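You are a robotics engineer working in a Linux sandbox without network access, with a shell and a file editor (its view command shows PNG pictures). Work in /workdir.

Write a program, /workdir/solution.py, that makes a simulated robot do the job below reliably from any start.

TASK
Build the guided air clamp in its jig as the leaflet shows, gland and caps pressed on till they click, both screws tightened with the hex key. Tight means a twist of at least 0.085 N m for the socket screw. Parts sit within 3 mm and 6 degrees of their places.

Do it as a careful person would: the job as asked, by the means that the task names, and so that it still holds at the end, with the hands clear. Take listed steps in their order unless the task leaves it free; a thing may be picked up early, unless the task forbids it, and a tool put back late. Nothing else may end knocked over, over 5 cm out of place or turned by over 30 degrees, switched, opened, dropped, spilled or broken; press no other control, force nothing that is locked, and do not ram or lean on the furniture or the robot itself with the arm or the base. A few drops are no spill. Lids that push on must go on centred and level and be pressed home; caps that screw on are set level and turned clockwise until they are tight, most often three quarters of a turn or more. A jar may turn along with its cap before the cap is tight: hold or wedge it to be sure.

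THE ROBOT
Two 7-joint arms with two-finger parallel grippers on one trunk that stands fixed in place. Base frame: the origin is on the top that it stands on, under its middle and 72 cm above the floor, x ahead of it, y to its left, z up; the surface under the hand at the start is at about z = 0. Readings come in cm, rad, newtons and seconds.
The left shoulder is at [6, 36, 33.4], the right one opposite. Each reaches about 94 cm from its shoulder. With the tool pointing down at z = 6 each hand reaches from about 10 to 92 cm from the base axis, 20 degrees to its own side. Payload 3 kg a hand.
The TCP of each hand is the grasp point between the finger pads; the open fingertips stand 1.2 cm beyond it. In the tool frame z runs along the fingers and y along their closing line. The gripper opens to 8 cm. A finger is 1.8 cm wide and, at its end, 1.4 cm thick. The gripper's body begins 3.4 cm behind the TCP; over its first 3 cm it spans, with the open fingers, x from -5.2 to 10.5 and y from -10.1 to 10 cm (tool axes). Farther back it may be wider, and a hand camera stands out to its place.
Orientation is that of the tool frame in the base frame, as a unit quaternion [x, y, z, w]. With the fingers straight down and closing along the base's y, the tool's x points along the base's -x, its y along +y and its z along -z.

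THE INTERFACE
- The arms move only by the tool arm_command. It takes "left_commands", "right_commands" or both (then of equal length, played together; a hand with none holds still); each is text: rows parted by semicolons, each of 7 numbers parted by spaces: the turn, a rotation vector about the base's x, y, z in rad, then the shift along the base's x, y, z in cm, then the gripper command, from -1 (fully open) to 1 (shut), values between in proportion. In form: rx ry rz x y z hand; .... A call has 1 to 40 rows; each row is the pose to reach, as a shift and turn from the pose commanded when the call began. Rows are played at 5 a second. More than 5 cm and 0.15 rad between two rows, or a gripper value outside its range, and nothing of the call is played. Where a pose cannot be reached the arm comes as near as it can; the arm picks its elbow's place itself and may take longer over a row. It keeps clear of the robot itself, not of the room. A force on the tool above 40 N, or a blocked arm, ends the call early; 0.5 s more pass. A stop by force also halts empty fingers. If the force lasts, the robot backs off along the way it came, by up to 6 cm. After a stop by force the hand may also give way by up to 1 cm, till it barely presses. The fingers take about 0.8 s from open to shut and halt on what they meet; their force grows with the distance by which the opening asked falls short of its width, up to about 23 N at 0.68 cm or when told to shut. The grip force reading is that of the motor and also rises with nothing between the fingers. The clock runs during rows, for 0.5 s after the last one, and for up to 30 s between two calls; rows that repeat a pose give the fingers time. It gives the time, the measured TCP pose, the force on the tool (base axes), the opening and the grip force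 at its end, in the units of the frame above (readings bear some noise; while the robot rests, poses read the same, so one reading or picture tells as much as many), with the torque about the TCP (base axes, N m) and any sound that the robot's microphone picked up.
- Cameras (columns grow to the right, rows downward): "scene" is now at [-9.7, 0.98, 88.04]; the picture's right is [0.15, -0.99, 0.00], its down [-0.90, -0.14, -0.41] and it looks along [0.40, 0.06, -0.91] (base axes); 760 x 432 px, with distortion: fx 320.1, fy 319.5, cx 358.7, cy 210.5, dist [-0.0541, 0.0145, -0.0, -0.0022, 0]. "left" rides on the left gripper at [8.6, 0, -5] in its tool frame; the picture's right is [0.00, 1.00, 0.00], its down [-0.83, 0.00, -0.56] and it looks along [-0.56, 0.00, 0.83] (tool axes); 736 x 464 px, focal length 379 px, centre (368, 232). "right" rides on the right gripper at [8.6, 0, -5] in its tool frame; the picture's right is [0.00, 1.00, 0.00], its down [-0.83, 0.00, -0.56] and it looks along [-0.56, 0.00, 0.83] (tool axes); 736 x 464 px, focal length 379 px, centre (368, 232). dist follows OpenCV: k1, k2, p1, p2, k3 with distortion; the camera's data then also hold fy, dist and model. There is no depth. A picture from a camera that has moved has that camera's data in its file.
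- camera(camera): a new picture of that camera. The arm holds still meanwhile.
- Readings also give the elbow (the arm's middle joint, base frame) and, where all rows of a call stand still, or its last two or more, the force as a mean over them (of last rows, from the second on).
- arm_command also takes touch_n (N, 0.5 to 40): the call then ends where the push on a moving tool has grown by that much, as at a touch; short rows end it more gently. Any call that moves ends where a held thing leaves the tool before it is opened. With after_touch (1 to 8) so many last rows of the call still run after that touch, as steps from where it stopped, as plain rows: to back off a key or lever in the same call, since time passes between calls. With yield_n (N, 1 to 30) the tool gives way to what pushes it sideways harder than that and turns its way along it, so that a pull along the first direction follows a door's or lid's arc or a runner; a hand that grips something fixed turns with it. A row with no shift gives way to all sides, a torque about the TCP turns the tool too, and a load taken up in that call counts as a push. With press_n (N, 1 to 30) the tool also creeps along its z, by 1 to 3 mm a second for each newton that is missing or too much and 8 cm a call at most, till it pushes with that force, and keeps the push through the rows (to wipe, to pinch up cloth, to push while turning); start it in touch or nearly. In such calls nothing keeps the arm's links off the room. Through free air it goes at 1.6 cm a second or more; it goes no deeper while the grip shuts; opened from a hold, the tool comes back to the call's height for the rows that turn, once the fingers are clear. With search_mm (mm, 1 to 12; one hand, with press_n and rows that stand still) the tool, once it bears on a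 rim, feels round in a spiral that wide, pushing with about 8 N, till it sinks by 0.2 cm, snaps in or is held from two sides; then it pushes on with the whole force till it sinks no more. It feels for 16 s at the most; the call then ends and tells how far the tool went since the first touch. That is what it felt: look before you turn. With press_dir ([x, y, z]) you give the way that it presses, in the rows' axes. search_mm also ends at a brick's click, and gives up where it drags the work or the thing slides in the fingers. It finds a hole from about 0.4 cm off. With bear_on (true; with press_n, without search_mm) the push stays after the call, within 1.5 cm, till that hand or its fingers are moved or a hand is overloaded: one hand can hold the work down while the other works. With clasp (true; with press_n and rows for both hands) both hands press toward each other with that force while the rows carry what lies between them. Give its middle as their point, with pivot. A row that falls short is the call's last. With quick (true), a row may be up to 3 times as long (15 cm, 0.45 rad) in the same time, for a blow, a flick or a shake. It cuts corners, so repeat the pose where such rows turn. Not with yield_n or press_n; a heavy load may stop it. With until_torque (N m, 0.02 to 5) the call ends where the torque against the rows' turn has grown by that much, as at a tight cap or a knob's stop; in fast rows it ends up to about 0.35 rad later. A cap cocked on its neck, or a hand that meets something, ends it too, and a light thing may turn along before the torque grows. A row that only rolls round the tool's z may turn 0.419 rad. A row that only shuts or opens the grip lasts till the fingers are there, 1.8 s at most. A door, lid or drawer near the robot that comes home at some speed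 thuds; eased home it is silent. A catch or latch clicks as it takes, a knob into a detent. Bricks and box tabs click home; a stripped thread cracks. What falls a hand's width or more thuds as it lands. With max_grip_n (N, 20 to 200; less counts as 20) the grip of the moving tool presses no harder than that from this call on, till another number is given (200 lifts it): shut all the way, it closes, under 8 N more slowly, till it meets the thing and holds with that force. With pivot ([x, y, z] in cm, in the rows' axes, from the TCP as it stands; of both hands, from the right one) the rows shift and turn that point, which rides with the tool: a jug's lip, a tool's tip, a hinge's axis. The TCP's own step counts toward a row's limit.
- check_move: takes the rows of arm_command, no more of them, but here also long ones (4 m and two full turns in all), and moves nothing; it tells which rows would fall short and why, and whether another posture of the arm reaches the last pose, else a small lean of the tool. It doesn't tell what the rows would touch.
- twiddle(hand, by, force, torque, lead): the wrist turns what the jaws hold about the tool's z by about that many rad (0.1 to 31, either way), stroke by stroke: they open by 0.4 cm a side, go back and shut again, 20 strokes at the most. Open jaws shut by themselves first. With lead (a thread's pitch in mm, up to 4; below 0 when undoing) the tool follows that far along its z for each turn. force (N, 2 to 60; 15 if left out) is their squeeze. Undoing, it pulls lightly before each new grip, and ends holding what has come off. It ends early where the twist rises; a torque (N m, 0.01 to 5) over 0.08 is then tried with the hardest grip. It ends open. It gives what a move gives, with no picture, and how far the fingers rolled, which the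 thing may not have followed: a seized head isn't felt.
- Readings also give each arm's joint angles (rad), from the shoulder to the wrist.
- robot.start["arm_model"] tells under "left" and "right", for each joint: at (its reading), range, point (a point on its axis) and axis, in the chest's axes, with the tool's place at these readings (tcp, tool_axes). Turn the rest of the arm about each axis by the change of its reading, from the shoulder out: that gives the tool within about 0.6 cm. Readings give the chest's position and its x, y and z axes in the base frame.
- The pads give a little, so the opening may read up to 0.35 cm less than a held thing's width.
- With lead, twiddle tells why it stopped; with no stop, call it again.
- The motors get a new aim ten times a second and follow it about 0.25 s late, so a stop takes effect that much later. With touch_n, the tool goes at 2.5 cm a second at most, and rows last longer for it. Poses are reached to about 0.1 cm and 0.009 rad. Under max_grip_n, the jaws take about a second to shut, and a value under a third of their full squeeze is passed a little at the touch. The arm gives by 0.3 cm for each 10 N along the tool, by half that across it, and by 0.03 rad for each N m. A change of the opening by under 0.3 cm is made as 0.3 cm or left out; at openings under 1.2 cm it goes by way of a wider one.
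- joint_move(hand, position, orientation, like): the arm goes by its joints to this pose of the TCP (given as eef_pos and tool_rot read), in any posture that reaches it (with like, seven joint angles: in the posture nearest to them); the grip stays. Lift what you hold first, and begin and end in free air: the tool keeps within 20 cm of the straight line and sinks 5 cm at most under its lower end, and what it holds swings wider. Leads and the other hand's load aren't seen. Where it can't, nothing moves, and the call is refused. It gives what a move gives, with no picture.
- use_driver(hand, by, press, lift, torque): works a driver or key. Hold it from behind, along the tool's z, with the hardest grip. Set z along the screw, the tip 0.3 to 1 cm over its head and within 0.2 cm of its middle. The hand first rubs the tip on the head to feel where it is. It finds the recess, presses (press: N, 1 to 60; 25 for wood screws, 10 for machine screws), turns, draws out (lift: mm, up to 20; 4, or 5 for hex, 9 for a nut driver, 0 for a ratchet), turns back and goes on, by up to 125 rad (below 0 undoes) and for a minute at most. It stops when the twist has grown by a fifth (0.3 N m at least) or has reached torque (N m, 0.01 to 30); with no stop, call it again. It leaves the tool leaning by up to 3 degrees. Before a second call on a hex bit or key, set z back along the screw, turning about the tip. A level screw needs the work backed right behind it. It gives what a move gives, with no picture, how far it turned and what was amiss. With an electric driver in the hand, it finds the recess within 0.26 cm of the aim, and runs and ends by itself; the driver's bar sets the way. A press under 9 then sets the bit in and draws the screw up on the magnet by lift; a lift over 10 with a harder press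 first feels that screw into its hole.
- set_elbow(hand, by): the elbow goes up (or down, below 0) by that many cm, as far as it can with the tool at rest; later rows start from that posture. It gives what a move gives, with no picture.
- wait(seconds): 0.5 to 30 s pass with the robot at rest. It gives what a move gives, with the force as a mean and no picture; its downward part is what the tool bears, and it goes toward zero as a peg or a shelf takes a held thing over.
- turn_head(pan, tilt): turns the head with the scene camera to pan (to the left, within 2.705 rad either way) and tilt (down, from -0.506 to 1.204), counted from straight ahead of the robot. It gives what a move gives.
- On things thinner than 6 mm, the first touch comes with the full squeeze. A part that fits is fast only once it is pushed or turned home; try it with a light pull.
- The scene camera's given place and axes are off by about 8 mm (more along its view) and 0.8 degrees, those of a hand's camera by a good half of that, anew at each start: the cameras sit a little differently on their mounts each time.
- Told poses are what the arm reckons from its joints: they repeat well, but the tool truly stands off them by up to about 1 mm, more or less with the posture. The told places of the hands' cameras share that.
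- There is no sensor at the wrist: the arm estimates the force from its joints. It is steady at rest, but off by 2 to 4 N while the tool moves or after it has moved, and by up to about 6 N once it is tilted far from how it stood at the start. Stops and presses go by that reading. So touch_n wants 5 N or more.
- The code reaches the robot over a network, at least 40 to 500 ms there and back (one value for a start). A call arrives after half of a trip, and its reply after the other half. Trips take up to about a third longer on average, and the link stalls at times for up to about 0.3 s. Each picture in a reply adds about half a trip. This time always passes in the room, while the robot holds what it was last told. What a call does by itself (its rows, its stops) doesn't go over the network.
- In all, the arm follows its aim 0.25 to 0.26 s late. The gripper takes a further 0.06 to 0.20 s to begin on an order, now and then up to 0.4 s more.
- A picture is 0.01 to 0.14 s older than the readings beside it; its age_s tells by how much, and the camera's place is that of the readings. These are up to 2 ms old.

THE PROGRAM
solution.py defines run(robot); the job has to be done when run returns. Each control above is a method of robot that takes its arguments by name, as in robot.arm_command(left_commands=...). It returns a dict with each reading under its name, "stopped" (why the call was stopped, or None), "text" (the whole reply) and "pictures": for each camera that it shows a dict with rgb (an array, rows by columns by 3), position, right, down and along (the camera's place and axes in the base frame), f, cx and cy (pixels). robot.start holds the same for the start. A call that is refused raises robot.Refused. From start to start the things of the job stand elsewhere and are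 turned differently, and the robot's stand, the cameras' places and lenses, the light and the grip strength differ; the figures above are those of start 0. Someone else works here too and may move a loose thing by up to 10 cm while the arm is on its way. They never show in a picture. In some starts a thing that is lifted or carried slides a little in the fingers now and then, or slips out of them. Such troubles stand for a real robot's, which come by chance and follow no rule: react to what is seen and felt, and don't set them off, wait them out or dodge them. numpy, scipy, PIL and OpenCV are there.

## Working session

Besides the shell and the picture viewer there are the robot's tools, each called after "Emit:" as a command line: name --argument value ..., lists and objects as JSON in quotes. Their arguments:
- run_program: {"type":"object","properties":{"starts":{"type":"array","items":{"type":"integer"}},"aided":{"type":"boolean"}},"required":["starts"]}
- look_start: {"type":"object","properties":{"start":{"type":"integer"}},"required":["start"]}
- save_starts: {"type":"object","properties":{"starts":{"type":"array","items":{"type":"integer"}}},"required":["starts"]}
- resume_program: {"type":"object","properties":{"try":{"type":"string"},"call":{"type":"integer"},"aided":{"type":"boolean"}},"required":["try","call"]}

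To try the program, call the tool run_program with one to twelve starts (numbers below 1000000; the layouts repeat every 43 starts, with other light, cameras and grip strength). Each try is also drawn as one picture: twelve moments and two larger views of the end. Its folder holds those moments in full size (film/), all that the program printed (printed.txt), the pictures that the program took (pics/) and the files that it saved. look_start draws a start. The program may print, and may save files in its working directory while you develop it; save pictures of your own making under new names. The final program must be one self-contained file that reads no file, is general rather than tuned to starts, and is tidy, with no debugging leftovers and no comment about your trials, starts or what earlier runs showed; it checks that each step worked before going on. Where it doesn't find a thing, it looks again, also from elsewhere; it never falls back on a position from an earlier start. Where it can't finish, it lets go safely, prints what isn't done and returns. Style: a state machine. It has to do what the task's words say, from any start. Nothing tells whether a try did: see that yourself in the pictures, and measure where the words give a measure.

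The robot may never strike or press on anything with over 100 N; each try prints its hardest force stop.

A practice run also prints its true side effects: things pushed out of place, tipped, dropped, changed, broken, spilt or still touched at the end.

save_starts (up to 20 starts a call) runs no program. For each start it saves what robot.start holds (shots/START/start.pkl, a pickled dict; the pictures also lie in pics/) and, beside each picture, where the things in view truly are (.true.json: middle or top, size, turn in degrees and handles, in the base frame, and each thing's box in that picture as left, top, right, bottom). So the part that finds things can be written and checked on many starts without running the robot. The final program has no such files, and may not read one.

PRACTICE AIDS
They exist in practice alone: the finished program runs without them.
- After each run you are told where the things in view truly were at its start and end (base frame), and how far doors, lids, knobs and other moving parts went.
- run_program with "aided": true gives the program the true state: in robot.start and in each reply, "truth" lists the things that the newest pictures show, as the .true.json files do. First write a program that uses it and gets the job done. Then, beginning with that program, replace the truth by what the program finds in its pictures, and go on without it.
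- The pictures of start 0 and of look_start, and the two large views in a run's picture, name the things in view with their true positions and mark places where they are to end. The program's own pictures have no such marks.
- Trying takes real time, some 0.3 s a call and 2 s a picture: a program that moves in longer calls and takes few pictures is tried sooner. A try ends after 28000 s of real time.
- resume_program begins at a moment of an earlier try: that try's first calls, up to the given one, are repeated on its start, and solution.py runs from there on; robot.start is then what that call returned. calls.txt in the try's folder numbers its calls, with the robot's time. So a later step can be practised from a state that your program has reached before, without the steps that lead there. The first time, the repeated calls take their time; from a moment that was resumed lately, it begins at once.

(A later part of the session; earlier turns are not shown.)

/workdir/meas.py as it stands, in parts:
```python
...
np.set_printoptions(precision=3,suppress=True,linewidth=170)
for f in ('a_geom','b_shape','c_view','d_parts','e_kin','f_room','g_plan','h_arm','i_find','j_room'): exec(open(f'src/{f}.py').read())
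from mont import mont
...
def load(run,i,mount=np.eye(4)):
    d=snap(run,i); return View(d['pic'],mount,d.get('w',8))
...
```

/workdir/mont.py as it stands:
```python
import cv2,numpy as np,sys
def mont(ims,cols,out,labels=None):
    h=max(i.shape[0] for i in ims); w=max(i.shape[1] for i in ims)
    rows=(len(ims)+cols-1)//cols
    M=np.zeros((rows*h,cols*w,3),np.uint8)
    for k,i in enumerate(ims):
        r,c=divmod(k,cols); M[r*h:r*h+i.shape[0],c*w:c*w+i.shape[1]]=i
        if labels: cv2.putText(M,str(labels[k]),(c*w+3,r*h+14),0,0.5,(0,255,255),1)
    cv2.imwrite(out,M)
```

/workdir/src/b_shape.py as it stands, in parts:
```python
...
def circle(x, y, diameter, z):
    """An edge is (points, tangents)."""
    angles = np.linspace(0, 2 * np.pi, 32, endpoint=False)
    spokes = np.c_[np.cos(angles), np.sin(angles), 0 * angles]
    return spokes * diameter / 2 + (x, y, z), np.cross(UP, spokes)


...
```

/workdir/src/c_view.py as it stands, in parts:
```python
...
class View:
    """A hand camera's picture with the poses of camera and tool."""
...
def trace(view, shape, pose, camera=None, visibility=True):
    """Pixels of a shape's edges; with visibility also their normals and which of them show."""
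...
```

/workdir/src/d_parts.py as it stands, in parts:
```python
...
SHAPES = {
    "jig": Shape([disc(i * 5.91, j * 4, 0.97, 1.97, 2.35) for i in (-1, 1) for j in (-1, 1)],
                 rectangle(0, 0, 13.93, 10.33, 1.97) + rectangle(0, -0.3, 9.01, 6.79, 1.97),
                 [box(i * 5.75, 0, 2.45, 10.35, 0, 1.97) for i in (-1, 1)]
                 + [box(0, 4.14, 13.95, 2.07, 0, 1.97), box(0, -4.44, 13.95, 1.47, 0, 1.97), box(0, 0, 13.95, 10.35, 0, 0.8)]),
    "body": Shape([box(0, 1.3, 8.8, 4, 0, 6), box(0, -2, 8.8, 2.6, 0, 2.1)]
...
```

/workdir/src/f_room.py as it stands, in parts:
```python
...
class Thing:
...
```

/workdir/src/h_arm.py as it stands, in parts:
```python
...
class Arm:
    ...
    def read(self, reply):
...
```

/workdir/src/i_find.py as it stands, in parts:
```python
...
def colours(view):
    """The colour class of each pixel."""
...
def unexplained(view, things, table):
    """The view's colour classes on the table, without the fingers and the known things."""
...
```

```bash
cd /workdir && cut -c1-170 runs/033_start5/log.txt | sed -n '5,400p' | grep -v -e "^grasp" -e "^check_seat" -e "^insert" -e "^click" | awk '/choose.*key/{k++} k<1 || n++<75' | sed 's/^ *//; s/  */ /g; s/the push on the.*\]*grown/TOUCH/' | cut -c1-130
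```

```text
choose call 50 t=100 body
PLAN body left seat c0.2 tilt 20 from [51.92 31.91 3.06] grip [0. 1.3 5.14] w 4
sight v22 [-0.02 0.09 -0.02] [-0. 0. 0.3] 0.86/398
[3 ] z=5.23 err [ 0.01 -0.02 0. ] f [0.9, -2.1, 0.3] w 4.0 
inspect v23 [-0.02 0.01 0.04] [ 0.2 -0.6 0.2] 0.91/217
measure_base v23 [-0. 0.05 -0.02] [ 0. -0. -0.] 0.94/168
[19 touch_=6] z=6.03 err [ 0.02 -0.02 0.37] f [-2.2, -0.6, -2.1] w 4.0 stopped in row 19 (left hand): the force on the tool change
height 0.02
measure_base v24 [0.01 0.02 0. ] [ 0. -0. 0.] 0.98/208
check_seat v24 [ 0.04 -0.01 0. ] [-0. 0. -0.1] 0.91/369
choose call 69 t=156 piston
PLAN piston right seat c0.1 tilt 20 from [26.64 20.31 5.23] grip [-0. 0. 7.84] w 1
sight v26 [-0. -0.09 0. ] [ 0. -0. -0.] 0.75/190
[3 ] z=7.88 err [0. 0. 0.] f [-0.5, 1.0, 2.0] w 0.88 
inspect v27 [ 0.08 -0.02 0.01] [0. 0.2 0. ] 0.76/116
inspect v27 [-0. -0.02 -0.1 ] [0.1 0.4 0. ] 0.73/119
inspect v27 [ 0. -0. 0.06] [-0. -1. -0.] 0.39/118
inspect v27 [ 0.06 -0.02 0.04] [-0. 0.4 -0. ] 0.40/117
inspect v27 [ 0.01 -0.01 -0.01] [ 0.1 -1.2 0. ] 0.56/124
inspect v27 [ 0.02 -0.03 0.02] [ 0. -0.8 0. ] 0.34/123
inspect v27 [ 0.01 -0.04 -0.06] [0.1 0.5 0. ] 0.32/119
measure_base v27 [-0.01 -0.09 0.06] [-0. -0. -0.2] 0.92/407
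[22 touch_=8] z=9.51 err [ 0.02 -0.01 0.37] f [-0.1, 1.0, 2.6] w 0.92 stopped in row 22 (right hand): the force on the tool change
height 0.02
measure_base v28 [-0.03 -0.09 0.05] [-0. -0. -0.1] 0.91/401
check_seat v28 [ 0.03 -0.01 -0.03] [-0. -0. 0.] 0.70/103
choose call 93 t=209 ring
PLAN ring right seat c2.5 tilt 40 from [30.08 33.78 0.48] grip [ 0. -0. 1.78] w 2.3
sight v30 [-0.08 -0.12 0. ] [-0. -0. -0.] 0.99/85
[3 ] z=1.82 err [-0.02 0. 0.01] f [-1.8, 1.2, 2.7] w 2.2 
inspect v31 [-0.04 -0.03 0.04] [ 0. -0.6 0. ] 0.84/61
measure_base v31 [ 0. -0.15 0.05] [-0.1 -0. -0.1] 0.93/324
height -0.19
measure_base v32 [-0.02 -0.14 0.06] [-0.1 -0. -0.1] 0.96/333
check_seat v32 [0. 0. 0.] [0. 0. 0.] 0.00/0
choose call 113 t=245 gland
PLAN gland right seat c1.1 tilt 50 from [33.01 17.27 0.92] grip [ 0.4 -0. 2.48] w 3.3
sight v34 [-0.05 0.05 -0. ] [-0. 0. -0.] 0.74/65
[3 ] z=2.53 err [0.01 0.01 0.01] f [-0.5, 2.1, 0.6] w 3.08 
[10 ] z=20.46 err [-0.02 0.02 -0.04] f [-0.4, 2.1, -2.0] w 2.95 
inspect v35 [ 0.18 -0.01 0.06] [0. 1. 0.] 0.81/58
measure_base v35 [ 0.05 -0.08 0.03] [ 0. 0. -0.4] 1.00/98
[27 touch_=8] z=12.33 err [0.05 0.07 4.33] f [1.0, 1.0, -0.8] w 2.95 stopped in row 8 (right hand): the force on the tool changed 
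[10 press_=10 search=3] z=8.65 err [-0.05 0.01 -3.68] f [-2.9, -0.3, -0.2] w 2.95 stopped in row 10 (right hand): it sank and bear
height 0.30
[10 press_=28] z=8.44 err [-0.05 0.01 -0.21] f [-8.5, -8.4, 27.5] w 2.95 snap 
[3 ] z=10.48 err [ 0.06 -0.02 -0.95] f [-0.2, 1.7, -2.5] w 4.16 
measure_base v36 [ 0.05 -0.01 0.09] [ 0. 0.1 -0.1] 0.93/148
check_seat v36 [-0. -0.01 0.05] [ 0. 0. -0.] 0.91/56
choose call 135 t=294 bush
PLAN bush left seat c0.2 tilt 30 from [43.11 -0.58 1.27] grip [0. 0. 3.21] w 2.13
sight v38 [-0.08 0.12 0. ] [-0. -0. 0.] 0.85/98
[3 ] z=3.19 err [-0.01 0. 0.01] f [0.3, -1.2, -0.4] w 1.93 
inspect v39 [-0. -0.01 -0.01] [0. 0.4 0. ] 0.81/80
measure_base v39 [0.08 0.08 0.04] [-0.1 0.1 0. ] 0.95/298
[23 touch_=6] z=8.42 err [-0.03 -0.06 0.36] f [-0.5, 0.2, 1.0] w 1.93 stopped in row 23 (left hand): the force on the tool changed
height 0.01
measure_base v40 [0.09 0.1 0.04] [-0.1 0.1 0. ] 0.94/289
check_seat v40 [ 0. -0.01 0.05] [-0. -0. 0.] 0.92/83
choose call 157 t=340 bush
PLAN bush right seat c0.2 tilt 30 from [23.11 7.64 1.26] grip [-0. 0. 3.21] w 2.13
sight v42 [ 0.07 0.01 -0. ] [-0. 0. 0.] 0.72/98
[3 ] z=3.18 err [ 0.03 -0.04 -0.03] f [-0.3, 0.7, 0.9] w 2.02 
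inspect v43 [ 0.06 -0.01 0.02] [ 0. -0.5 0. ] 0.78/74
inspect v43 [-0.15 -0.01 0.04] [ 0. -0.2 0. ] 0.61/80
inspect v43 [-0.01 0.02 0.01] [-0.1 3.9 -0. ] 0.48/88
inspect v43 [ 0.19 -0.01 -0.04] [0. 2.5 0. ] 0.68/73
inspect v43 [0.03 0.01 0.1 ] [-0.1 2.3 -0. ] 0.52/88
inspect v43 [-0.07 0.01 -0.11] [-0.1 -0.5 -0. ] 0.44/90
inspect v43 [ 0.03 -0. -0.07] [-0. 2.7 -0. ] 0.55/71
measure_base v43 [ 0.04 -0.06 0.09] [ 0.1 0.1 -0.1] 0.91/266
[23 touch_=6] z=8.38 err [-0.01 0.01 0.28] f [0.5, 1.6, 0.9] w 2.02 stopped in row 22 (right hand): the force on the tool change 
height -0.07
measure_base v44 [ 0.05 -0.05 0.09] [ 0. 0.1 -0.1] 0.90/258
check_seat v44 [ 0.03 0. -0.04] [-0. 0. 0.] 0.83/84
choose call 180 t=388 rod
PLAN rod left seat c0.1 tilt 20 from [44.04 19.6 5.58] grip [ 0. -0. 7.94] w 1
sight v46 [-0.03 0.01 -0. ] [-0. 0. 0.] 0.68/111
sight v46 [-0.03 0.01 -0. ] [-0. 0. 0.] 0.68/111
[3 ] z=8.37 err [ 0. -0.01 0.01] f [0.4, -2.0, 1.6] w 0.92 
inspect v47 [ 0.02 -0.01 0.02] [ 0.2 -0.7 0.1] 0.88/76
measure_base v47 [0.05 0.07 0. ] [-0. -0. 0.] 0.95/287
[26 touch_=8] z=9.56 err [ 0.05 -0.01 0.3 ] f [-0.4, -0.7, 2.0] w 0.92 stopped in row 26 (left hand): the force on the tool change
height -0.05
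measure_base v48 [ 0.04 0.07 -0. ] [-0. -0. 0.] 0.93/291
check_seat v48 [ 0.07 0.05 -0.06] [-0. 0. -0.] 0.69/98
choose call 203 t=439 rod
PLAN rod right seat c0.2 tilt 20 from [44.03 25.6 5.58] grip [ 0. -0. 7.94] w 1
sight v50 [ 0.01 -0.07 -0. ] [-0. 0. 0.] 0.76/111
[3 ] z=8.35 err [ 0. -0.01 0.01] f [-0.7, 1.3, 0.6] w 0.92 
inspect v51 [ 0.02 -0.02 -0.03] [-0.2 -0.6 -0.1] 0.84/69
measure_base v51 [ 0.03 -0.06 0.08] [ 0. 0.1 -0.1] 0.89/254
height -0.07
measure_base v52 [ 0.07 -0.05 0.07] [ 0. 0.1 -0.1] 0.95/154
check_seat v52 [0.06 0.01 0.03] [-0. 0. 0.] 0.63/97
choose call 227 t=494 plate
PLAN plate left seat c0.1 tilt 20 from [ 33.4 -12.78 0.6 ] grip [ 0. -0. 1.59] w 3
sight v54 [-0.01 0.14 -0.02] [ 0. 0. -0.] 1.00/152
[3 ] z=1.56 err [-0.02 -0.01 0. ] f [0.0, -1.0, 0.3] w 2.97 
inspect v55 [ 0.03 -0.01 0.03] [-0. -0.3 0.1] 1.00/102
measure_base v55 [0.06 0.1 0.03] [-0. 0. 0.1] 0.92/103
[7 touch_=8] z=11.41 err [ 0.04 -0.11 0.34] f [-0.2, -0.9, 0.6] w 2.97 stopped in row 7 (left hand): the force on the tool changed
height -0.01
measure_base v56 [0.08 0.08 0.07] [-0. 0.1 0.1] 0.92/266
check_seat v56 [ 0.06 -0.01 -0.08] [-0. 0. -0.1] 0.98/128
choose call 251 t=543 cap
PLAN cap left seat c0.1 tilt 20 from [ 20.01 -17.3 0.75] grip [-0. -0. 1.62] w 1.8
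sight v58 [-0.08 0. -0. ] [ 0. -0. 0.] 0.88/89
[3 ] z=1.63 err [0. 0. 0.] f [2.5, -0.8, 0.1] w 1.69 
inspect v59 [ 0.01 -0.02 0.06] [0. 0.2 0. ] 0.93/67
measure_base v59 [0.02 0.01 0.04] [ 0.1 0. -0.1] 0.90/306
[17 touch_=6] z=12.81 err [ 0.01 -0.03 0.44] f [1.4, -0.7, 3.1] w 1.69 stopped in row 15 (left hand): the force on the tool change
height 0.09
[10 press_=28] z=12.67 err [ 0.08 -0.08 -0.14] f [-5.5, 1.6, 27.9] w 1.69 snap 
[3 ] z=14.63 err [-0.05 0.15 -1.06] f [1.9, -1.0, 0.4] w 2.68 
measure_base v60 [ 0.01 -0.04 0.03] [ 0. 0. -0.1] 0.90/308
check_seat v60 [ 0.01 -0.09 -0.01] [0. 0. 0.] 0.92/89
choose call 271 t=580 cap
PLAN cap left seat c0.1 tilt 20 from [ 28.46 -20.22 0.74] grip [-0. -0. 1.62] w 1.8
sight v62 [ 0.13 0.07 -0. ] [-0. 0. 0.] 0.93/89
[3 ] z=1.65 err [-0.01 0. 0. ] f [-0.2, -0.3, -0.6] w 1.69 
inspect v63 [-0.04 -0.02 -0.01] [0. 0. 0.] 0.96/67
measure_base v63 [0.12 0.07 0.02] [0. 0. 0.] 1.00/44
[18 touch_=6] z=12.81 err [ 0.08 -0.1 0.47] f [0.5, -0.3, 1.0] w 1.69 stopped in row 18 (left hand): the force on the tool changed
height 0.12
[10 press_=28] z=12.64 err [ 0.06 -0.18 -0.17] f [-2.7, 4.4, 28.5] w 1.69 snap 
[3 ] z=14.46 err [-0.06 0.29 -1.21] f [0.4, -0.5, 0.4] w 2.7 
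measure_base v64 [0.11 0.06 0.04] [-0. 0. 0.] 1.00/71
check_seat v64 [ 0.09 -0. -0.06] [ 0. 0. -0.] 0.94/72
choose call 291 t=618 cap
PLAN cap left seat c0.2 tilt 20 from [ 30.98 -28.65 0.75] grip [-0. -0. 1.62] w 1.8
sight v66 [ 0.22 0.07 -0. ] [ 0. 0. -0.] 0.92/89
[3 ] z=1.61 err [0. 0.01 0. ] f [-0.2, 1.3, -0.1] w 1.67 
inspect v67 [-0.07 -0.01 0.05] [0. 0.1 0. ] 0.98/66
measure_base v67 [0.11 0.03 0.02] [-0. 0. 0.1] 0.88/113
[17 touch_=6] z=12.83 err [ 0.03 -0.06 0.48] f [-1.4, -2.0, 1.7] w 1.67 stopped in row 17 (left hand): the force on the tool chang
height 0.13
[10 press_=28] z=12.69 err [ 0.08 -0.14 -0.14] f [-3.5, 1.3, 24.9] w 1.67 snap 
[3 ] z=14.62 err [-0.09 0.21 -1.09] f [0.5, -1.1, -0.1] w 2.66 
measure_base v68 [0.11 0.04 0.02] [-0. 0. 0.2] 0.89/91
check_seat v68 [ 0.09 -0.05 0.07] [ 0. 0. -0.] 0.89/89
choose call 311 t=654 seal
PLAN seal right seat c2.3 tilt 20 from [ 37.59 -42.17 0.33] grip [ 0. -0.25 1.52] w 7.97
sight v70 [-0.07 -0.01 0.02] [ 0. -0. 0.1] 1.00/196
inspect v71 [ 0.05 -0.03 0.02] [-0.1 -0.5 0.2] 0.93/184
measure_base v71 [ 0.05 -0.05 0.09] [-0. 0. -0.] 0.84/215
[16 touch_=6] z=4.53 err [-0. 0.01 0.36] f [-0.2, 1.8, 0.4] w 7.88 stopped in row 16 (right hand): the force on the tool change 
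height 0.01
measure_base v72 [-0. 0.01 -0.01] [ 0. -0.1 -0. ] 0.69/100
measure_base v72 [ 0.01 -0.05 0.07] [ 0. -0. 0.] 0.57/101
check_seat v72 [-0.08 -0.05 0.17] [ 0. 0. -0.2] 0.85/154
choose call 347 t=727 block
PLAN block left seat c1.4 tilt 20 from [51.22 -5.53 1.49] grip [-0. -0.4 3.36] w 3.45
sight v74 [ 0.17 0.04 -0.03] [0. 0. 0.] 0.86/243
[3 ] z=3.28 err [ 0. 0.02 -0.1 ] f [0.6, -1.4, 1.9] w 3.35 
inspect v75 [-0.11 -0.02 0.06] [ 0.1 -0.3 0.1] 0.97/155
measure_base v75 [-0.01 0.02 -0.05] [ 0. -0. -0.] 0.60/102
measure_base v75 [ 0.16 0.04 -0.06] [-0. -0.1 -0. ] 0.78/97
[11 touch_=6] z=7.01 err [-0. 0.01 0.41] f [-0.5, -0.3, 2.8] w 3.35 stopped in row 10 (left hand): the force on the tool changed 
height 0.06
measure_base v76 [ 0.14 -0. -0.04] [0. 0. 0.] 0.90/50
check_seat v76 [0. 0. 0.] [0. 0. 0.] 0.00/0
choose call 373 t=777 screw
PLAN screw left seat c0.6 tilt 20 from [25.24 -3.36 1.9 ] grip [-0. 0. 4.19] w 1
sight v78 [ 0.08 0.08 -0. ] [ 0. -0. 0.] 0.53/91
sight v78 [ 0.18 0.08 -0. ] [ 0. 0. -0.] 0.77/91
[3 ] z=4.17 err [-0.02 -0.01 0.02] f [-1.0, -0.5, 1.3] w 0.85 
inspect v79 [-0.02 -0.01 0.03] [0. 2.3 0. ] 0.46/61
inspect v79 [ 0.01 -0. -0. ] [ 0. -0.1 0. ] 0.26/62
inspect v79 [ 0.02 -0.01 -0.01] [ 0. -0.2 0. ] 0.46/61
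inspect v79 [ 0.05 -0.01 0.1 ] [0. 0.4 0. ] 0.39/59
inspect v79 [-0. 0.01 0.02] [-0. 0.2 -0. ] 0.34/62
inspect v79 [-0.06 0. -0.12] [-0. -0.7 -0. ] 0.27/64
inspect v79 [ 0. -0.01 -0.03] [0. 0.1 0. ] 0.42/57
measure_base v79 [ 0.09 0.02 -0.03] [-0. 0. -0.1] 0.84/45
height -0.03
measure_base v80 [ 0.12 -0. -0.04] [-0. 0. 0.] 0.92/48
check_seat v80 [0. 0. 0.] [0. 0. 0.] 0.00/0
choose call 392 t=808 screw
PLAN screw left seat c1.9 tilt 40 from [ 9.56 -8.44 1.9 ] grip [0.4 0. 4.25] w 1
sight v82 [ 0.04 -0.03 -0. ] [-0. 0. 0.] 0.73/85
[3 ] z=4.28 err [0.01 0. 0.01] f [-0.6, -1.9, -0.3] w 0.83 
inspect v83 [ 0.04 -0. 0.07] [-0. -0.9 -0. ] 0.65/54
inspect v83 [-0.01 -0. 0.05] [ 0. -0.9 0. ] 0.81/53
measure_base v83 [ 0. -0.02 -0. ] [-0. -0. 0.] 1.00/4
height -0.02
measure_base v84 [ 0.03 0. -0. ] [-0. 0. -0.] 0.60/25
measure_base v84 [ 0.03 0. -0. ] [-0. 0. -0.] 0.58/26
check_seat v84 [ 0.01 0. -0.01] [ 0. 0. -0.] 0.45/55
choose call 411 t=843 key
PLAN key left seat c0.6 tilt 0 from [ 43.99 -26.99 7.43] grip [ 0. -0. 13.45] w 1.92
sight v86 [ 0.07 -0.02 -0. ] [ 0. -0. 0.6] 0.59/70
sight v86 [ 0.07 0.31 -0.01] [-0. 0. 0.2] 0.49/67
[3 ] z=13.85 err [-0.02 -0.02 0. ] f [0.2, 1.7, 0.3] w 1.94 
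aim_key call 422 t=862 
inspect v87 [ 0.04 -0.03 0.11] [ 0.2 0.5 -0.1] 0.61/77
inspect v87 [ 0.12 -0.03 0.02] [ 0.3 -0.3 -0.1] 0.67/76
inspect v87 [ 0.11 -0.03 0.22] [-0. -1.2 -0.1] 0.67/79
inspect v87 [ 0.11 -0.03 0.09] [-0.1 3. -0.1] 0.64/76
inspect v87 [-0.08 -0.01 -0.09] [ 0.2 0.1 -0. ] 0.60/75
inspect v87 [ 0.06 -0.03 0.16] [ 0. -1.2 -0.1] 0.44/82
inspect v87 [ 0. -0.02 -0.05] [ 0. 4.6 -0.1] 0.54/74
measure_base v87 [-0.05 0.03 -0.02] [ 0. -0. -0.3] 0.98/84
stroke call 426 t=868 
[11 touch_=5] z=20.26 err [ 0.03 -0.03 1.27] f [0.9, -2.3, 1.7] w 1.94 stopped in row 6 (left hand): the force on the tool changed
[14 press_=6 until_=0.4] z=19.82 err [-0.06 -0.1 -0.44] f [-0.6, -1.7, 5.7] w 1.94 T 0.02
depth 5.28
stroke call 432 t=884 
[9 touch_=5] z=20.21 err [0.1 0.04 1.22] f [-0.6, -0.5, 0.7] w 1.94 stopped in row 5 (left hand): the force on the tool changed 
[14 press_=6 until_=0.4] z=20.14 err [ 0.05 -0.11 -0.07] f [-0.6, -0.2, 4.3] w 1.94 T -0.19
depth 5.60
stroke call 438 t=894 
[9 touch_=5] z=20.01 err [0.04 0.03 1.02] f [-1.0, 0.7, 0.3] w 1.94 stopped in row 6 (left hand): the force on the tool changed 
[14 press_=6 until_=0.4] z=20.01 err [0.12 0.01 0. ] f [-0.9, 0.6, -0.2] w 1.94 T 0.1
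depth 5.47
stroke call 444 t=903 
[10 touch_=5] z=20.00 err [0.05 0.02 1.01] f [-0.3, -0.7, 0.0] w 1.94 stopped in row 7 (left hand): the force on the tool changed 
[14 press_=6 until_=0.4] z=20.01 err [0.08 0. 0.01] f [-0.4, 0.1, -0.2] w 1.94 T 0.19
depth 5.47
aim_key call 450 t=912 
inspect v88 [ 0.11 -0.01 -0.13] [-0.3 -0.2 -0.1] 0.68/76
inspect v88 [-0.08 0.01 -0.14] [0. 2.5 0. ] 0.64/80
inspect v88 [ 0.02 -0.01 0.11] [-0.3 1.9 -0.1] 0.67/83
inspect v88 [ 0.02 -0.01 -0.1 ] [0.2 2.7 0. ] 0.64/76
inspect v88 [-0.01 -0.01 -0.04] [ 0. 1.4 -0. ] 0.53/80
inspect v88 [-0.02 -0. -0.04] [-0. -0.9 -0.1] 0.66/85
inspect v88 [0.04 0.01 0.04] [-0.2 3.3 -0. ] 0.35/75
measure_base v88 [0.1 0.15 0.02] [ 0. -0. -0.5] 0.63/140
measure_base v88 [0.3 0.15 0.04] [ 0. -0. -0.] 0.77/131
stroke call 454 t=920 
[11 touch_=5] z=20.06 err [-0.09 -0.01 1.14] f [-0.4, 0.0, 0.1] w 1.94 
[14 press_=6 until_=0.4] z=20.06 err [0.12 0.03 0. ] f [-0.5, -0.2, 0.3] w 1.94 T 0.09
depth 5.58
stroke call 460 t=930 
[10 touch_=5] z=20.07 err [ 0.01 -0.03 1.15] f [-0.5, -1.1, 1.6] w 1.94 stopped in row 7 (left hand): the force on the tool change
[14 press_=6 until_=0.4] z=20.07 err [ 0.16 -0.08 0. ] f [-0.5, -1.5, 0.9] w 1.94 T 0.13
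depth 5.59
stroke call 466 t=939 
[10 touch_=5] z=20.08 err [-0.02 -0.01 1.16] f [0.0, -1.8, 0.8] w 1.94 stopped in row 6 (left hand): the force on the tool changed
[14 press_=6 until_=0.4] z=20.08 err [ 0.17 -0.04 0. ] f [0.4, -1.3, 0.7] w 1.94 T -0.15
depth 5.60
stroke call 472 t=948 
[10 touch_=5] z=20.05 err [ 0.01 -0.02 1.13] f [0.9, -0.9, 0.6] w 1.94 stopped in row 6 (left hand): the force on the tool changed
[14 press_=6 until_=0.4] z=20.06 err [ 0.2 -0.06 0.01] f [1.2, -0.6, 0.5] w 1.94 T 0.0
depth 5.58
aim_key call 478 t=957 
inspect v89 [ 0.03 -0.01 -0.04] [ 0. -0.1 -0. ] 0.74/76
inspect v89 [-0.02 -0. -0.23] [0.1 1.6 0. ] 0.69/78
inspect v89 [ 0.03 -0.01 0.13] [-0.1 1.2 -0. ] 0.65/80
inspect v89 [ 0.03 0. -0.12] [-0.2 2.3 -0. ] 0.67/76
inspect v89 [-0.1 0. -0.1] [0.1 1.1 0. ] 0.53/78
inspect v89 [-0.05 0.01 0.05] [-0. -1.2 0. ] 0.68/84
inspect v89 [-0.04 0.01 -0.02] [-0.1 3.5 0. ] 0.43/72
measure_base v89 [0.27 0.16 0.04] [ 0.1 -0. -0.2] 0.77/130
stroke call 482 t=962 
[11 touch_=5] z=20.18 err [-0.08 -0.07 1.3 ] f [1.4, 0.6, 0.7] w 1.94 stopped in row 6 (left hand): the force on the tool changed 
[14 press_=6 until_=0.4] z=20.18 err [ 0.22 -0.05 0. ] f [1.2, 0.8, 0.8] w 1.94 T 0.05
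depth 5.74
stroke call 488 t=970 
[10 touch_=5] z=20.18 err [0.01 0.04 1.3 ] f [0.8, -1.1, 1.0] w 1.94 stopped in row 5 (left hand): the force on the tool changed 
[14 press_=6 until_=0.4] z=20.18 err [ 0.22 -0.11 0. ] f [0.9, -0.7, 0.7] w 1.94 T 0.02
depth 5.74
aim_key call 494 t=978 
inspect v90 [ 0.01 0. -0.01] [-0.1 0.1 -0. ] 0.68/76
```

```bash
cd /workdir && cut -c1-200 runs/033_start8/log.txt | sed -n '/choose.*plate/,$p' | sed 's/^ *//; s/  */ /g' | head -50
```

```text
choose call 235 t=449 plate
PLAN plate left seat c0.2 tilt 20 from [ 27.37 -17.71 0.59] grip [ 0. -0. 1.59] w 3
grasp call 243 t=466 
sight v54 [0. 0. 0.] [0. 0. 0.] 0.00/152
sight v54 [0. 0. 0.] [0. 0. 0.] 0.00/152
back_off call 245 t=469 
search call 246 t=472 
SEEK plate [ 27.37 -17.71 0.59] -> (array([ 29.49, -10.41, 0.57]), 'tilt', 0, 'TRUE [29.5, -10.4, 0.6] tilt 0 yaw -148.0') v58
choose call 255 t=484 plate
PLAN plate left seat c0.2 tilt 20 from [ 29.49 -10.41 0.57] grip [-0. -0. 1.59] w 3
grasp call 258 t=487 
sight v60 [ 0.03 0.06 -0.01] [-0. 0. -0.] 1.00/155
[3 ] z=1.54 err [0. 0. 0.01] f [-0.5, -0.6, 1.3] w 2.97 
[11 ] z=9.28 err [ -0.03 0.03 -11.22] f [-0.2, -1.2, -1.3] w 0.0 stopped in row 5 (left hand): the held thing left the tool; 
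note_drop call 264 t=496 
PRINT The plate slipped out of the fingers.
back_off call 264 t=496 
search call 266 t=499 
SEEK plate [ 29.48 -10.3 0.6 ] -> (array([ 29.42, -10.36, 0.53]), 'tilt', 0, 'TRUE [29.5, -10.4, 0.6] tilt 0 yaw -145.0') v64
choose call 275 t=508 plate
PLAN plate left seat c0.1 tilt 20 from [ 29.42 -10.36 0.53] grip [-0. -0. 1.59] w 3
grasp call 278 t=511 
sight v66 [-0. 0.05 0.02] [-0. 0. 0.] 1.00/154
[3 ] z=1.52 err [ 0. -0.01 0.01] f [-0.3, -1.6, 3.1] w 2.97 
insert call 286 t=523 
inspect v67 [ 0.03 -0.03 0.02] [ 0. -0.1 -0. ] 0.97/105
measure_base v67 [0.04 0.02 0.06] [-0.1 0. 0.1] 0.91/188
[7 touch_=8] z=11.33 err [ 0.01 -0.1 0.3 ] f [-0.1, -1.0, 1.8] w 2.97 stopped in row 7 (left hand): the force on the tool changed 
height -0.05
check_seat call 293 t=534 
measure_base v68 [0.04 0.02 0.05] [-0. 0. 0.2] 0.91/280
check_seat v68 [-0. -0.01 -0.04] [-0. -0. -0.3] 0.93/134
choose call 295 t=536 cap
PLAN cap right seat c0.1 tilt 20 from [38.86 20.86 0.75] grip [-0. 0. 1.62] w 1.8
search call 302 t=553 
SEEK cap [33.8 18.16 0.76] -> (array([33.78, 18.14, 0.75]), 'tilt', 0, 'TRUE [33.8, 18.2, 0.8] tilt 0 yaw -27.0') v74
choose call 313 t=565 cap
PLAN cap right seat c0.1 tilt 20 from [38.86 20.86 0.75] grip [-0. 0. 1.62] w 1.8
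search call 316 t=570 
SEEK cap [33.78 18.14 0.75] -> (array([33.82, 18.16, 0.75]), 'tilt', 0, 'TRUE [33.8, 18.2, 0.8] tilt 0 yaw -27.0') v80
choose call 326 t=582 cap
PLAN cap right seat c0.1 tilt 20 from [38.86 20.86 0.75] grip [-0. 0. 1.62] w 1.8
search call 329 t=587 
SEEK cap [33.82 18.16 0.75] -> (array([33.81, 18.16, 0.76]), 'tilt', 0, 'TRUE [33.8, 18.2, 0.8] tilt 0 yaw -27.0') v86
choose call 339 t=598 cap
PLAN cap right seat c0.1 tilt 20 from [38.86 20.86 0.75] grip [-0. 0. 1.62] w 1.8
search call 342 t=604 
SEEK cap [33.81 18.16 0.76] -> (array([33.8 , 18.18, 0.75]), 'tilt', 0, 'TRUE [33.8, 18.2, 0.8] tilt 0 yaw -27.0') v92
choose call 352 t=615 cap
PLAN cap right seat c0.1 tilt 20 from [38.86 20.86 0.75] grip [-0. 0. 1.62] w 1.8
```

```bash
cd /workdir && cat > vw.py <<'EOF'
# python vw.py RUN ids [crop|auto] [scale] [lab]
import sys
exec(open('meas.py').read())
PAL=np.array([(0,0,0),(70,90,110),(255,255,255),(150,220,220),(255,60,0),(0,200,0),(0,0,255),(0,140,255),(200,0,200),(0,255,255)],np.uint8)
def getv(run,i):
    f=glob.glob(f'runs/{run}*/v{int(i):03d}.pkl')[0]; d=pickle.load(open(f,'rb')); T=d['told']
    pic=dict(rgb=cv2.imdecode(d['jpg'],1)[:,:,::-1],f=d['f'],cx=d['c'][0]+.5,cy=d['c'][1]+.5,position=T[:3,3],right=T[:3,0],down=T[:3,1],along=T[:3,2])
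    v=View(pic,d['mount'],d['w'],d['side']); v.d=d; v.fits=[]; v.n=int(i)
    v.things=[]
    for k,p,ft in d['things']: t=Thing(k,p); t.fitted=ft; v.things.append(t)
    try:
        h=open(f[:-3]+'fit','rb')
        while 1: v.fits.append(pickle.load(h))
    except (EOFError,FileNotFoundError): pass
    return v
def show(v,items,crop=(0,0,736,464),sc=.6,lab=False):
    base=PAL[unexplained(v,v.things,v.d['table']) if lab==2 else colours(v)] if lab else np.ascontiguousarray(v.rgb[:,:,::-1]).astype(np.uint8)
    im=cv2.resize(base[crop[1]:crop[3],crop[0]:crop[2]],None,fx=sc,fy=sc,interpolation=cv2.INTER_AREA if sc<1 else cv2.INTER_CUBIC)
    for (k,pose,scr),col in zip(items,[(255,0,255),(0,255,0),(255,255,0)]*5):
        v.screens=scr; px,n,shown=trace(v,SHAPES[k],pose)
        for p in px[shown]: cv2.circle(im,tuple(np.round((p-crop[:2]+.5)*sc-.5).astype(int)),1 if sc>1 else 0,col,-1)
    return im
if __name__=='__main__':
    run=sys.argv[1]; crop=eval(sys.argv[3]) if len(sys.argv)>3 else (0,0,736,464); sc=float(sys.argv[4]) if len(sys.argv)>4 else .6
    ims=[];L=[]
    for i in sys.argv[2].split(','):
        lab={'l':1,'u':2}.get(i[-1],0); v=getv(run,i.strip('lu')); best={}
        for k,p,s,scr in v.fits:
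            if k not in best or s>best[k][0]: best[k]=(s,(k,p,scr))
        ims.append(show(v,[b[1] for b in best.values()],crop,sc,lab)); L.append(i)
    mont(ims,min(len(ims),max(1,int(1500//ims[0].shape[1]))),'v/a.png',L)
EOF
sed -i "s/'i_find','j_room')/'i_find','j_room','k_job')/" meas.py
python vw.py 033_start5 79,83,86,87,88,89 "(168,60,568,400)" 1.2; cp v/a.png v/b.png;  python vw.py 033_start8 70,70l
```

```text
(no output)
```

View /workdir/v/b.png

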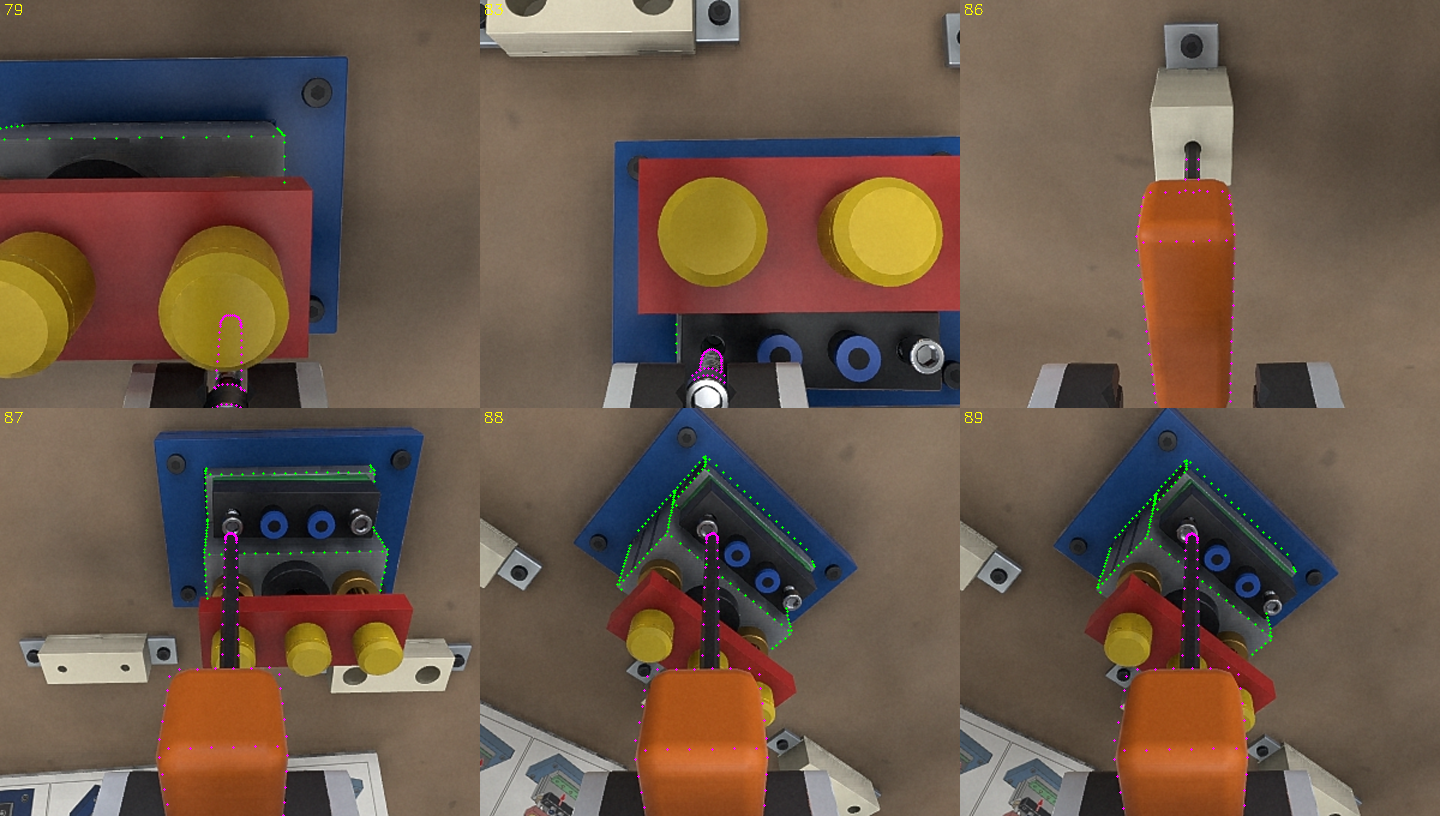

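View /workdir/v/a.png

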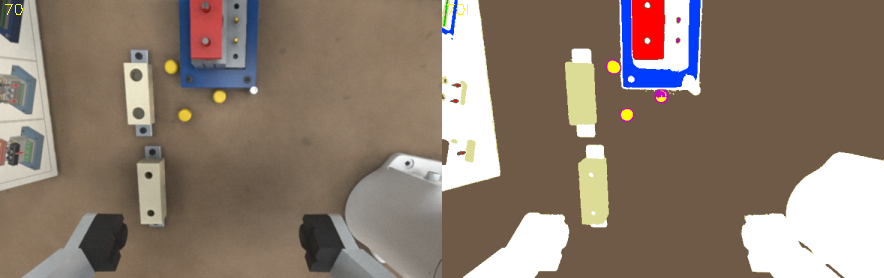

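```bash
cd /workdir && sed -n '424,446p' runs/033_start5/calls.txt | cut -c1-330; grep -c REFUSED runs/033_start5/log.txt; tail -3 runs/033_start5/log.txt
```

```text
424 866.2 s arm_command
425 866.5 s camera
426 868.1 s arm_command
427 872.5 s arm_command
428 873.7 s arm_command
429 875.8 s arm_command
430 880.3 s arm_command
431 881.8 s arm_command
432 883.6 s arm_command
433 885.2 s arm_command
434 886.5 s arm_command
435 888.4 s arm_command
436 891.0 s arm_command
437 892.6 s arm_command
438 894.2 s arm_command
439 895.5 s arm_command
440 896.7 s arm_command
441 898.7 s arm_command
442 899.8 s arm_command
443 901.2 s arm_command
444 902.9 s arm_command
445 904.1 s arm_command
446 905.4 s arm_command
0
PRINT Not done: tighten a screw, tighten a screw, put the key back.
      [14 touch_=6] z=20.08 err [ 0.   -0.02  7.5 ] f [0.5, 0.6, 0.2] w 1.94 stopped in row 3 (left hand): the force on the tool changed   
END 1226.3
```

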